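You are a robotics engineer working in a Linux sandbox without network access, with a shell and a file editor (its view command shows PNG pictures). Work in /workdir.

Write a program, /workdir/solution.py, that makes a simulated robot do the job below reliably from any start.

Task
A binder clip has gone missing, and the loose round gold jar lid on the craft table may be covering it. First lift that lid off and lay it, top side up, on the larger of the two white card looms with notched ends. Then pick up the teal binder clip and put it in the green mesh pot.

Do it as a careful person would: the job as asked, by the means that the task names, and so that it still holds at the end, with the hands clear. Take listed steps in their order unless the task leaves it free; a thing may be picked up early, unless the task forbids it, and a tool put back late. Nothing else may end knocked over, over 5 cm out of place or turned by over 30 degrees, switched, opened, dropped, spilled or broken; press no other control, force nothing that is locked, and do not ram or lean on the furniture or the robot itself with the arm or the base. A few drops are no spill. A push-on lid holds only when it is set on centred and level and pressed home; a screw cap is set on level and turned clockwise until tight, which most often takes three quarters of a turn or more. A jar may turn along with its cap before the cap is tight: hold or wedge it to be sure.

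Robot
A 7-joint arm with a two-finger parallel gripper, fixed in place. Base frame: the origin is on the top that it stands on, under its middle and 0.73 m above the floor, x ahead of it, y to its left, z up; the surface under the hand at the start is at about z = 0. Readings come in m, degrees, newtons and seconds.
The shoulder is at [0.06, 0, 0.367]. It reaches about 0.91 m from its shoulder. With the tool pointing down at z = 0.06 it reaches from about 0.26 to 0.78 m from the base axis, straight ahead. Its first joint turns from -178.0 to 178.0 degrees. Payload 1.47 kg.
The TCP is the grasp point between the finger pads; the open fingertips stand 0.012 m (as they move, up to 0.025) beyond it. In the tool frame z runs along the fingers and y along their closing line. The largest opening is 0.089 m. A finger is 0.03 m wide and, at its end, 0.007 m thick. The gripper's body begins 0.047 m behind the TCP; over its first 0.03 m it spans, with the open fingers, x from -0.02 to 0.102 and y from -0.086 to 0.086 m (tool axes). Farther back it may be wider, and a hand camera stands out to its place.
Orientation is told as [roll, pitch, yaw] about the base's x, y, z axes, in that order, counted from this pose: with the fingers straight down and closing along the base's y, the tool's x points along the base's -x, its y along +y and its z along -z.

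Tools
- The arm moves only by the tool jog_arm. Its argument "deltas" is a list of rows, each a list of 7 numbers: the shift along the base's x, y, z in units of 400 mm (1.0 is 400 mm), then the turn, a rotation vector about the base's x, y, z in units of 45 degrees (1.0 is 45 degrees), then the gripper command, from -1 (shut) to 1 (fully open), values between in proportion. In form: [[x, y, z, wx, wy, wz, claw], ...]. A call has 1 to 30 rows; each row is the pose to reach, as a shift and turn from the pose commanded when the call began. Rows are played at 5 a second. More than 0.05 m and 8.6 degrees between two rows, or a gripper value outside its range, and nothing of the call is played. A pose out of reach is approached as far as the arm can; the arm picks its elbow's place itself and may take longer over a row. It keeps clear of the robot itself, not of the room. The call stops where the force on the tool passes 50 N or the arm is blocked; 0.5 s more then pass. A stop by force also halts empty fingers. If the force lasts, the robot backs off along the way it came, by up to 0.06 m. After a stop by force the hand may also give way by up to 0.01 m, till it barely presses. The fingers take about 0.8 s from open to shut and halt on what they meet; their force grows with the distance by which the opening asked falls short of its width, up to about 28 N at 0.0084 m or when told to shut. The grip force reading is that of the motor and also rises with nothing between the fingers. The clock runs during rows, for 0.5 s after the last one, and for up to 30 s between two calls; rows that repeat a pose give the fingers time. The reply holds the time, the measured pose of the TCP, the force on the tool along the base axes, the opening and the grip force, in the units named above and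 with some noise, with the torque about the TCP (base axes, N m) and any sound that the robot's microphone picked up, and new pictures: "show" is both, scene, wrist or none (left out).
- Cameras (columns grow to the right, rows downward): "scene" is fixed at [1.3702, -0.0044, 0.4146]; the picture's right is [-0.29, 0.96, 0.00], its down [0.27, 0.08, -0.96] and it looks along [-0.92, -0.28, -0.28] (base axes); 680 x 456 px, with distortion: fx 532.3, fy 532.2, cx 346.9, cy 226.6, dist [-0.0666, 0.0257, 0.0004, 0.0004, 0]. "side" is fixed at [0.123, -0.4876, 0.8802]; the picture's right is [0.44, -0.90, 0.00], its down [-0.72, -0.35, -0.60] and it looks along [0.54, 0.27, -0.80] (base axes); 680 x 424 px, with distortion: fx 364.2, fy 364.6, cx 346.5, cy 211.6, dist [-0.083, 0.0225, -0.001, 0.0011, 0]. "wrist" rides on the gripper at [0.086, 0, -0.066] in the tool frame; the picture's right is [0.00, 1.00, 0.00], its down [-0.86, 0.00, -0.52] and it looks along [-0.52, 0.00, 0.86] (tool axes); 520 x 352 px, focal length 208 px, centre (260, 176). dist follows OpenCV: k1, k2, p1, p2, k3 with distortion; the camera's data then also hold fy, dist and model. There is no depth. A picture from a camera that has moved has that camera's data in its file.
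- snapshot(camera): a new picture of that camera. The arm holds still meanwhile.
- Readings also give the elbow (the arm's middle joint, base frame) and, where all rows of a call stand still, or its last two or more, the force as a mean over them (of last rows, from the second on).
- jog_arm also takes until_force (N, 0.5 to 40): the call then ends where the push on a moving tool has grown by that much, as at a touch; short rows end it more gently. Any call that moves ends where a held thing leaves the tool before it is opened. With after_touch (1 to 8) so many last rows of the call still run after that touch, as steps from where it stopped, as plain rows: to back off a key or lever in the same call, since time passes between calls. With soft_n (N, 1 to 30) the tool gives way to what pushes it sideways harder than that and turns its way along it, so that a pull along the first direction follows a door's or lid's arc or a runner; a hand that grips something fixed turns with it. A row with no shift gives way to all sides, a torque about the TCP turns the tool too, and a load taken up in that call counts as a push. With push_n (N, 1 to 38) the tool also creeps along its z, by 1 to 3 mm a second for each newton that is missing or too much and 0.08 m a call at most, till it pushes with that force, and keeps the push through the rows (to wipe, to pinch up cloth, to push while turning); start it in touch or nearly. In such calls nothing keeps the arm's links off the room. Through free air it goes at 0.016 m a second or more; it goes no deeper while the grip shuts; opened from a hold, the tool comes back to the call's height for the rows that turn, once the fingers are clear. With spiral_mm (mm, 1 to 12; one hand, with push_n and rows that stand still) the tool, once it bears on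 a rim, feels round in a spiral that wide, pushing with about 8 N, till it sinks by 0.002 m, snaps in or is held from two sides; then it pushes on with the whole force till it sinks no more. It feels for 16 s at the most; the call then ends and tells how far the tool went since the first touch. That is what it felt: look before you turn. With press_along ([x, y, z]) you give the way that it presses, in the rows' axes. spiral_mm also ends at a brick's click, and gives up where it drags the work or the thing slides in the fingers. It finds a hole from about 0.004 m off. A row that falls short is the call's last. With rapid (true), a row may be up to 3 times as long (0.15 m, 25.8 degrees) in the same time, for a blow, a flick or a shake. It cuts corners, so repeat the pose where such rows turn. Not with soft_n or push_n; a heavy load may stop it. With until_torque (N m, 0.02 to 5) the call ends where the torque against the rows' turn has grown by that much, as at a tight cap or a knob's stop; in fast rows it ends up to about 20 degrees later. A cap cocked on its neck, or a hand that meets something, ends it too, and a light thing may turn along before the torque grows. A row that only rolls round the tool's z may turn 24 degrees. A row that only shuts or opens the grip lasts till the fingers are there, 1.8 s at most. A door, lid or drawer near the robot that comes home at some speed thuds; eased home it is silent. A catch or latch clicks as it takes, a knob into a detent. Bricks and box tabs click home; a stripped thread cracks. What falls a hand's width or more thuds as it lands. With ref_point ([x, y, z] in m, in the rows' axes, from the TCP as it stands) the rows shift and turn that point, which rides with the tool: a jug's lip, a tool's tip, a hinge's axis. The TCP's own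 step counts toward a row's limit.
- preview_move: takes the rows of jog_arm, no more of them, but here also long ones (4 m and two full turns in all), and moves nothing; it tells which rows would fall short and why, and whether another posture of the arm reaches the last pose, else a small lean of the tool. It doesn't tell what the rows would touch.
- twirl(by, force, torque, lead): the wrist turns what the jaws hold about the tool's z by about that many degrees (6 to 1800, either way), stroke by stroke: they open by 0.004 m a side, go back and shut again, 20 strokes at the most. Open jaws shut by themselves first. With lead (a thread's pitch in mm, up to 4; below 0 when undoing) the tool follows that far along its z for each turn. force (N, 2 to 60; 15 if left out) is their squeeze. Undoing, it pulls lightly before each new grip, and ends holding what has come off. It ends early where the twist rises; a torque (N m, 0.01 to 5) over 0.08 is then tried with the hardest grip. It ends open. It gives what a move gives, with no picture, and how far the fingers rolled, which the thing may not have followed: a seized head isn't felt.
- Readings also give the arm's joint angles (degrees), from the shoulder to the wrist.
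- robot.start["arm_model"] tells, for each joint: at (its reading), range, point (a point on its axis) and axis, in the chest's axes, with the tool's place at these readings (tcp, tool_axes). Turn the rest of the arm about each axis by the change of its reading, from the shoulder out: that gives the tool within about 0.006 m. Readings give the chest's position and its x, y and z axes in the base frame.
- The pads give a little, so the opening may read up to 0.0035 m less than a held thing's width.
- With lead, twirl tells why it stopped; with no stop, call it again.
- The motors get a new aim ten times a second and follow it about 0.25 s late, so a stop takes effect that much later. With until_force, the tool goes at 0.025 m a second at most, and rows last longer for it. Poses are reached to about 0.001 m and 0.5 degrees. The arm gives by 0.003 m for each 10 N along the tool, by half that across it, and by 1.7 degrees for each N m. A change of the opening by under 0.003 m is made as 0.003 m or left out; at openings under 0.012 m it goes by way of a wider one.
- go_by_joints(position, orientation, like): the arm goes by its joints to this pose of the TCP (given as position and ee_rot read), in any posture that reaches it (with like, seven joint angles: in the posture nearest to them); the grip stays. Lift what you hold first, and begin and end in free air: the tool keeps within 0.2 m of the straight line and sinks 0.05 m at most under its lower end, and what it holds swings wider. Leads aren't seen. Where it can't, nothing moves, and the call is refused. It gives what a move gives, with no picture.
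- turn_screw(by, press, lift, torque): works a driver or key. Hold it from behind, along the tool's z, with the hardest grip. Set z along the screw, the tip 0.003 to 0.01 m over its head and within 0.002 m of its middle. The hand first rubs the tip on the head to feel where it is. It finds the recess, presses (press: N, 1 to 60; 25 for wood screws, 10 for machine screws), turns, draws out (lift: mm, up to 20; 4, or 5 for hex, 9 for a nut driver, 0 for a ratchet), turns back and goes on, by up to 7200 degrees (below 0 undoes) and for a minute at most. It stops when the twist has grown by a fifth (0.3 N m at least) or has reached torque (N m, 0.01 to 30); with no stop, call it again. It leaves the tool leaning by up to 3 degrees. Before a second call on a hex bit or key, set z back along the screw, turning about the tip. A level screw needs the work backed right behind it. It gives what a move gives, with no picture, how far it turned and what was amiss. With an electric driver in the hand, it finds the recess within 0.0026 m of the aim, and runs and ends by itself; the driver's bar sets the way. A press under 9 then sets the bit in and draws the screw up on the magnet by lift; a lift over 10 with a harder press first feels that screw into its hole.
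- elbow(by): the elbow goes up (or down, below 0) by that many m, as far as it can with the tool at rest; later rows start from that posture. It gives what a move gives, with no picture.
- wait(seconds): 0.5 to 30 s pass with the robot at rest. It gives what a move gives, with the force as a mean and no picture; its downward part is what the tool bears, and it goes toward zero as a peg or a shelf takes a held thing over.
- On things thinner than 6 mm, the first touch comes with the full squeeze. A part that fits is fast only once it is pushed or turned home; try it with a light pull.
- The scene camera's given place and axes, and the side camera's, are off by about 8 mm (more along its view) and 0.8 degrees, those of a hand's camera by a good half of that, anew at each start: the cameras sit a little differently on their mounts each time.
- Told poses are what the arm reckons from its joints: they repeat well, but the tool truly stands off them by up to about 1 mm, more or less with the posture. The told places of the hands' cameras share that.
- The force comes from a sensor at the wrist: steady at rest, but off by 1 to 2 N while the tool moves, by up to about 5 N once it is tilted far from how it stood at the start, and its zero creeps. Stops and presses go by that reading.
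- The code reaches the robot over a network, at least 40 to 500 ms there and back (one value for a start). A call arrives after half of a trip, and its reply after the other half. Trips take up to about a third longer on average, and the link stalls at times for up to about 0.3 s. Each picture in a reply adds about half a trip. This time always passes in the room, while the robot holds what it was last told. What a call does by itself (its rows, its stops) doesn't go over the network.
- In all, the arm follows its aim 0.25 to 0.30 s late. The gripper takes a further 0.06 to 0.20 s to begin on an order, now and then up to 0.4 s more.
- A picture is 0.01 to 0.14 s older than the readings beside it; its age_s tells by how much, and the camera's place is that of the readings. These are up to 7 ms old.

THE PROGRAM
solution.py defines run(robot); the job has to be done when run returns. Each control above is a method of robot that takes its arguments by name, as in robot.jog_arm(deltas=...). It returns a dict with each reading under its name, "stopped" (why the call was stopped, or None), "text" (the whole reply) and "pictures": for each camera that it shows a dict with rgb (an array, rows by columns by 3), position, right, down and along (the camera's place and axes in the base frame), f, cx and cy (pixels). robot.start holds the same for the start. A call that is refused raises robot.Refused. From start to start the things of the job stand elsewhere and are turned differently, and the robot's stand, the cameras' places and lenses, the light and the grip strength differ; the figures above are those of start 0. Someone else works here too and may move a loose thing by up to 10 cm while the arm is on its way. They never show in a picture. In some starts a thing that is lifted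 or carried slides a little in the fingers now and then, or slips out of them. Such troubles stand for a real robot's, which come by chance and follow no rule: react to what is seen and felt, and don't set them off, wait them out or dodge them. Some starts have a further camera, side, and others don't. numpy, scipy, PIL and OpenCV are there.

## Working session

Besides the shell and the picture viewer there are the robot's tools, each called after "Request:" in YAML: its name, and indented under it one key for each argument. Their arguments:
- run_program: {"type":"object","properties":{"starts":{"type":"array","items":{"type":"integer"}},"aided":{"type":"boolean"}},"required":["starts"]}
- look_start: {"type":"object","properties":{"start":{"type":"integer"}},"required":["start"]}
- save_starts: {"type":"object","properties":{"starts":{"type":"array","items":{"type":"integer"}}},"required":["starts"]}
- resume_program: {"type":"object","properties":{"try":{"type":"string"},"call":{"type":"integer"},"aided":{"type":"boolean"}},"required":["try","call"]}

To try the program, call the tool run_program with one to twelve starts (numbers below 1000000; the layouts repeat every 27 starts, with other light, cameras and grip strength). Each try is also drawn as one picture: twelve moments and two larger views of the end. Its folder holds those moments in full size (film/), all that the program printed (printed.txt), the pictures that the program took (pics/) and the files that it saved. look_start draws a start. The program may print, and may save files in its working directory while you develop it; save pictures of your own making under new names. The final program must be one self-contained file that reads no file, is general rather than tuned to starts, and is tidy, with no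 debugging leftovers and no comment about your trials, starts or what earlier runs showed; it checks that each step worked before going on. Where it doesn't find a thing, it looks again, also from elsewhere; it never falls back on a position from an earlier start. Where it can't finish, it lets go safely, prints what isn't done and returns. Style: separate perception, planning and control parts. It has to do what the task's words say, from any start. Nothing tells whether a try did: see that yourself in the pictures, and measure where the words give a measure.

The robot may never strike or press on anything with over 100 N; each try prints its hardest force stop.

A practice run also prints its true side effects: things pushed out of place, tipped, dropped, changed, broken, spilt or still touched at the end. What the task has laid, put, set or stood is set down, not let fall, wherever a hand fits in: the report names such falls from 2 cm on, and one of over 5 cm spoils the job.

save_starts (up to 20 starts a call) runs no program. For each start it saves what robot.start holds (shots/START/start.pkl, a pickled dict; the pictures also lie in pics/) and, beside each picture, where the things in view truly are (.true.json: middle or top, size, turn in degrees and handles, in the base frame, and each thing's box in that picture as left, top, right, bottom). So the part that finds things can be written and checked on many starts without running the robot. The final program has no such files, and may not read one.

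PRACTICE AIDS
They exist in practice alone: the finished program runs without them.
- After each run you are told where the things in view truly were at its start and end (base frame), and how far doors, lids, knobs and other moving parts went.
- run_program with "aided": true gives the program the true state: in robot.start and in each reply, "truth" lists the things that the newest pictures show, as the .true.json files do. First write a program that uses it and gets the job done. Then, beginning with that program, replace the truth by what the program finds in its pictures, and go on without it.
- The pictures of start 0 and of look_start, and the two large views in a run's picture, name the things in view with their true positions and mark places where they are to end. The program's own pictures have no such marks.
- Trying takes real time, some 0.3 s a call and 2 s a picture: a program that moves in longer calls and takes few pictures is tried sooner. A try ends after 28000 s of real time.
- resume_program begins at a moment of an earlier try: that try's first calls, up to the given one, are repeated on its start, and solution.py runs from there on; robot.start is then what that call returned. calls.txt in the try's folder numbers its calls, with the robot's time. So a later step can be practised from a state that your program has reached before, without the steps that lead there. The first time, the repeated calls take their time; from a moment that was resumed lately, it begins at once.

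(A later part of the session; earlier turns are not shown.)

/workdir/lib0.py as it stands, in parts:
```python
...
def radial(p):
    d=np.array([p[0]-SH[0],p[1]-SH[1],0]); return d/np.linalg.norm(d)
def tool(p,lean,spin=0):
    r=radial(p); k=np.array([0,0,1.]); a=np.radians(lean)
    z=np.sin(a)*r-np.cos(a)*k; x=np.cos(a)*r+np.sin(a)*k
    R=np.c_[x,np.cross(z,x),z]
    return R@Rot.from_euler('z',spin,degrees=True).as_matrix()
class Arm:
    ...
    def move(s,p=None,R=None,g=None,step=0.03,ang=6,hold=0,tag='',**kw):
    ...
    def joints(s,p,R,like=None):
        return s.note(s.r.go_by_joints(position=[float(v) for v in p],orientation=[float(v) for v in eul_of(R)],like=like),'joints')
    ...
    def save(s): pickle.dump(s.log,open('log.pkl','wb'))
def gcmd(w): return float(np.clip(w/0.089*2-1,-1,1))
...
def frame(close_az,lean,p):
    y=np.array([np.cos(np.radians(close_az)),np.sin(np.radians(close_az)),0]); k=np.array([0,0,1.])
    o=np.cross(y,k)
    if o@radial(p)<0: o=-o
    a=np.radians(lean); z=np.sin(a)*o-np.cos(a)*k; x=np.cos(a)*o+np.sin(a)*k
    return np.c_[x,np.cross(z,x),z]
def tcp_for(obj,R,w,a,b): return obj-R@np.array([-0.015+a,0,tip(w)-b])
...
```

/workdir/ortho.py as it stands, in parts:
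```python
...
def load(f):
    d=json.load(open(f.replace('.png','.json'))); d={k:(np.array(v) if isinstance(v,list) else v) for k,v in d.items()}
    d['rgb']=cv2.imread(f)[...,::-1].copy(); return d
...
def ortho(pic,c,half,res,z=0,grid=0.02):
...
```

View /workdir/v/a.png

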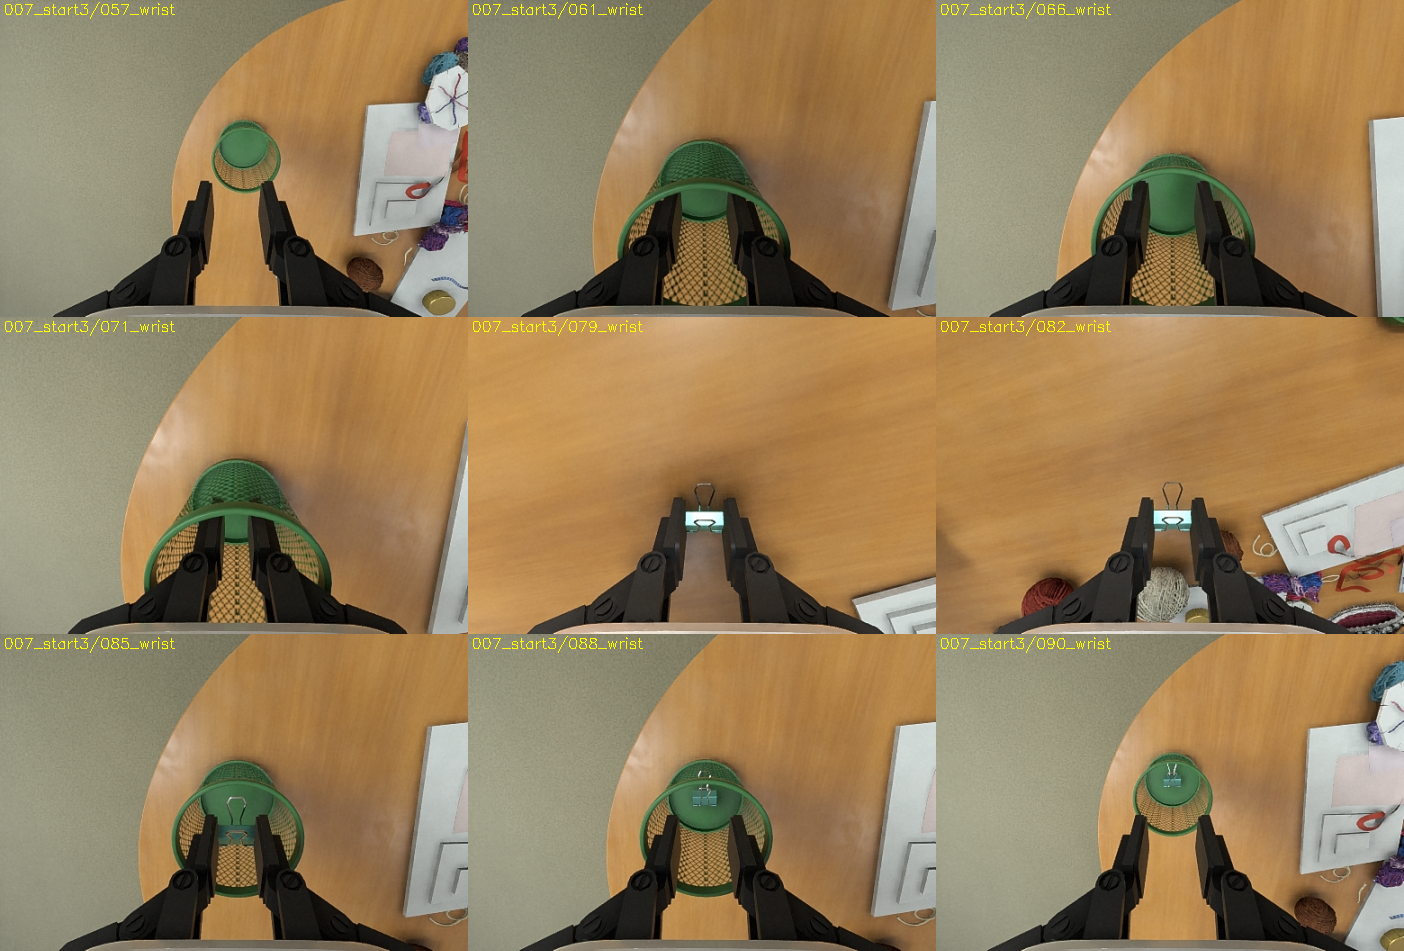

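```bash
cd /workdir; python3 -c "
from ortho import *
P='runs/005_start3/pics/'
ims=[ortho(load(P+f),(0.583,-0.562),0.03,0.00012,z,0.01) for f,z in (('025_wrist.png',0.005),('027_wrist.png',0.005),('030_wrist.png',0.005),('032_wrist.png',0.005))]
cv2.imwrite('v/a.png',np.hstack(ims))
# finger tip variation
import pickle
for s in range(0,16):
    im=pickle.load(open(f'shots/{s}/start.pkl','rb'))['pictures']['wrist']['rgb'].astype(int)
    d=(im.max(2)<55)
    n,l,st,c=cv2.connectedComponentsWithStats(cv2.morphologyEx(d.astype('u1'),cv2.MORPH_OPEN,np.ones((5,5))))
    o=[]
    for x in (150,368):
        m=l==l[265,x]; ys,xs=np.nonzero(m); y0=ys.min(); o+=[int(y0),int(xs[ys<y0+3].min()),int(xs[ys<y0+3].max())]
    print(s,o,end=' | ')
"
cat > ex4.py <<'E'
def margin(p,R):
    D=p-0.2468*R[:,2]-SH; al=D@R[:,2]; return 0.6489-np.hypot(al,np.linalg.norm(D-al*R[:,2])-0.076)
def least(fn,lo=0,hi=50,m=0.006):
    for l in range(lo,hi):
        p,R=fn(l)
        if margin(p,R)>m: break
    return p,R
def view(c,h,off=0.0,spin=0):
    def fn(l):
        R=tool(c,l,spin); cam=np.array([c[0],c[1],h])-off*radial(c)
        return cam-R@[0.086,0,-0.066],R
    return least(fn,20,45,0.01)
class Job:
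    def __init__(s,robot): s.a=Arm(robot); s.k={}; s.upd(robot.start)
    def upd(s,res):
        for t in res['truth']:
            n=t['name']
            if n in('lid','binder clip','hook pot','large card loom'):
                o=s.k.get(n)
                if o is None or np.abs(np.subtract(o['centre'],t['centre'])).max()>0.0015 or abs(o['tilt']-t['tilt'])>2: print('   *',n,t['centre'],t['yaw'],t['tilt'])
                s.k[n]=t
    def snap(s,tag): s.upd(s.a.snap(tag=tag))
    def c(s,n): return np.array(s.k[n]['centre'])
    def lid(s):
        a=s.a
        for i in range(3):
            c=s.c('lid'); a.move(*view(c,0.17,0.05),g=gcmd(0.089)); s.snap('lid1')
            if np.linalg.norm(c-s.c('lid'))<0.005: break
        c=s.c('lid'); a.move(*view(c,0.15,-0.02,25)); s.snap('lid2')
        for i in range(3):
            c=s.c('lid'); t=s.k['lid']
            az=t['yaw'] if t['tilt']>8 else np.degrees(np.arctan2(radial(c)[1],radial(c)[0]))+90
            def fn(l):
                R=frame(az,l,c); return tcp_for(c,R,0.054,0.013,(c[2]-0.003-0.013*np.sin(np.radians(l)))/np.cos(np.radians(l)) if c[2]>0.0135 or c[2]<0.01 else 0.005),R
            p,R=least(fn,8)
            a.move(p+0.04*up,R,g=gcmd(0.068)); s.snap('lid3')
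            if np.linalg.norm(c-s.c('lid'))<0.003: break
        a.move(p,R,until_force=4,tag='down'); s.snap('lid4')
        a.move(g=-1,hold=2,tag='close')
        if a.last['width']<0.04: a.move(a.p+0.05*up,g=1); return False
        off=p-c
        if a.move(p+0.03*up,R,tag='lift')['stopped']: a.move(a.p+0.05*up); return False
        s.snap('lid5')
        spot=s.c('large card loom')+[-0.055,0,0.0025+0.015]
        if a.move(spot+off+0.025*up,R,tag='carry')['stopped']: s.snap('lost'); a.move(a.p+0.05*up); return False
        s.snap('lid6')
        a.move(spot+off-0.015*up,R,until_force=2,tag='place')
        a.move(g=gcmd(0.068),hold=2,tag='open')
        a.move(a.p+0.08*up); s.snap('lid7')
        return True
    def clip(s):
        a=s.a
        for i in range(3):
            c=s.c('binder clip' if 'binder clip' in s.k else 'lid0'); a.move(a.p+up*max(0,0.1-a.p[2])); a.move(*view(c,0.17,0.03),g=gcmd(0.06)); s.snap('clip1')
            if np.linalg.norm(c-s.c('binder clip'))<0.005: break
        for i in range(3):
            c=s.c('binder clip'); t=s.k['binder clip']; y=np.radians(t['yaw'])
            def fn(l):
                R=frame(t['yaw'],l,c); k=c+(0.004*np.array([np.sin(y),-np.cos(y),0]) if t['tilt']<30 else 0); k[2]=c[2]-0.005 if t['tilt']<30 else c[2]-0.008
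                return tcp_for(k,R,0.025,max(0,15-l)*0.001,0),R
            p,R=least(fn,0,m=0.004)
            a.move(p+0.03*up,R,g=gcmd(0.04)); s.snap('clip2')
            if np.linalg.norm(c-s.c('binder clip'))<0.003: break
        a.move(p-0.005*up,R,until_force=2,tag='touch'); s.snap('clip3')
        a.move(a.p+0.0015*up)
        a.move(g=-1,hold=2,tag='close')
        if a.last['width']<0.01: a.move(a.p+0.05*up,g=1); return False
        if a.move(a.p+0.06*up,tag='lift')['stopped']: s.snap('lost'); return False
        s.snap('clip4')
        pot=s.c('hook pot')
        if a.move(*view(pot,0.27,0.02),tag='carry')['stopped']: s.snap('lost'); s.upd(a.snap('side')); return False
        s.snap('pot1')
        for i in range(3):
            rim=s.c('hook pot')*[1,1,0]+0.098*up
            p,R=least(lambda l:(rim+tool(rim,l)[:,2]*0.02,tool(rim,l)),8)
            if a.move(rim-R[:,2]*0.045,R)['stopped']: s.snap('lost'); return False
            s.snap('pot2')
            if np.linalg.norm((rim-s.c('hook pot'))[:2])<0.003: break
        a.move(rim+R[:,2]*0.013,R,until_force=2,tag='in'); s.snap('pot3')
        a.move(g=gcmd(0.030),hold=2,tag='open')
        a.move(rim-R[:,2]*0.05,R); a.move(*view(rim,0.25,0.0),g=1); s.snap('pot4')
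        return True
def run(robot):
    j=Job(robot); a=j.a; j.k['lid0']=j.k['lid']
    for i,az in enumerate((-10,-55,-100)):
        c=SH+0.55*np.array([np.cos(np.radians(az)),np.sin(np.radians(az)),0]); p,R=view(c,0.45)
        if i==0: a.joints(p,R,like=[az,0,0,100,0,50,0])
        else: a.move(p,R,step=0.04,ang=8)
        j.snap('over')
    j.k['lid0']=j.k['lid']
    try:
        for i in range(4):
            if j.lid(): break
        for i in range(4):
            if j.clip(): break
    finally: a.save()
E
sed -i "s/print(tag,'t',res\['t'\].*/print(tag,'t',res['t'],res['position'],res['ee_rot'],'F',res['contact_force'],'w',res['width'],res['grasp_force'],'q',[round(q) for q in res['joint angles']],(res['stopped'] or '')[:60])/" lib0.py; cat lib0.py ex4.py > solution.py
```

```text
0 [209, 157, 171, 208, 336, 349] | 1 [221, 158, 172, 221, 357, 371] | 2 [222, 147, 162, 222, 363, 379] | 3 [216, 161, 174, 217, 349, 365] | 4 [0, 0, 519, 233, 357, 372] | 5 [224, 152, 167, 224, 348, 361] | 6 [215, 158, 172, 216, 351, 365] | 7 [212, 142, 157, 215, 358, 372] | 8 [226, 158, 171, 226, 354, 367] | 9 [212, 163, 175, 213, 350, 366] | 10 [218, 161, 168, 219, 351, 366] | 11 [227, 141, 148, 231, 338, 351] | 12 [225, 158, 173, 225, 347, 361] | 13 [209, 160, 175, 209, 351, 367] | 14 [261, 149, 153, 227, 347, 361] | 15 [218, 148, 161, 218, 346, 360] | 
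```

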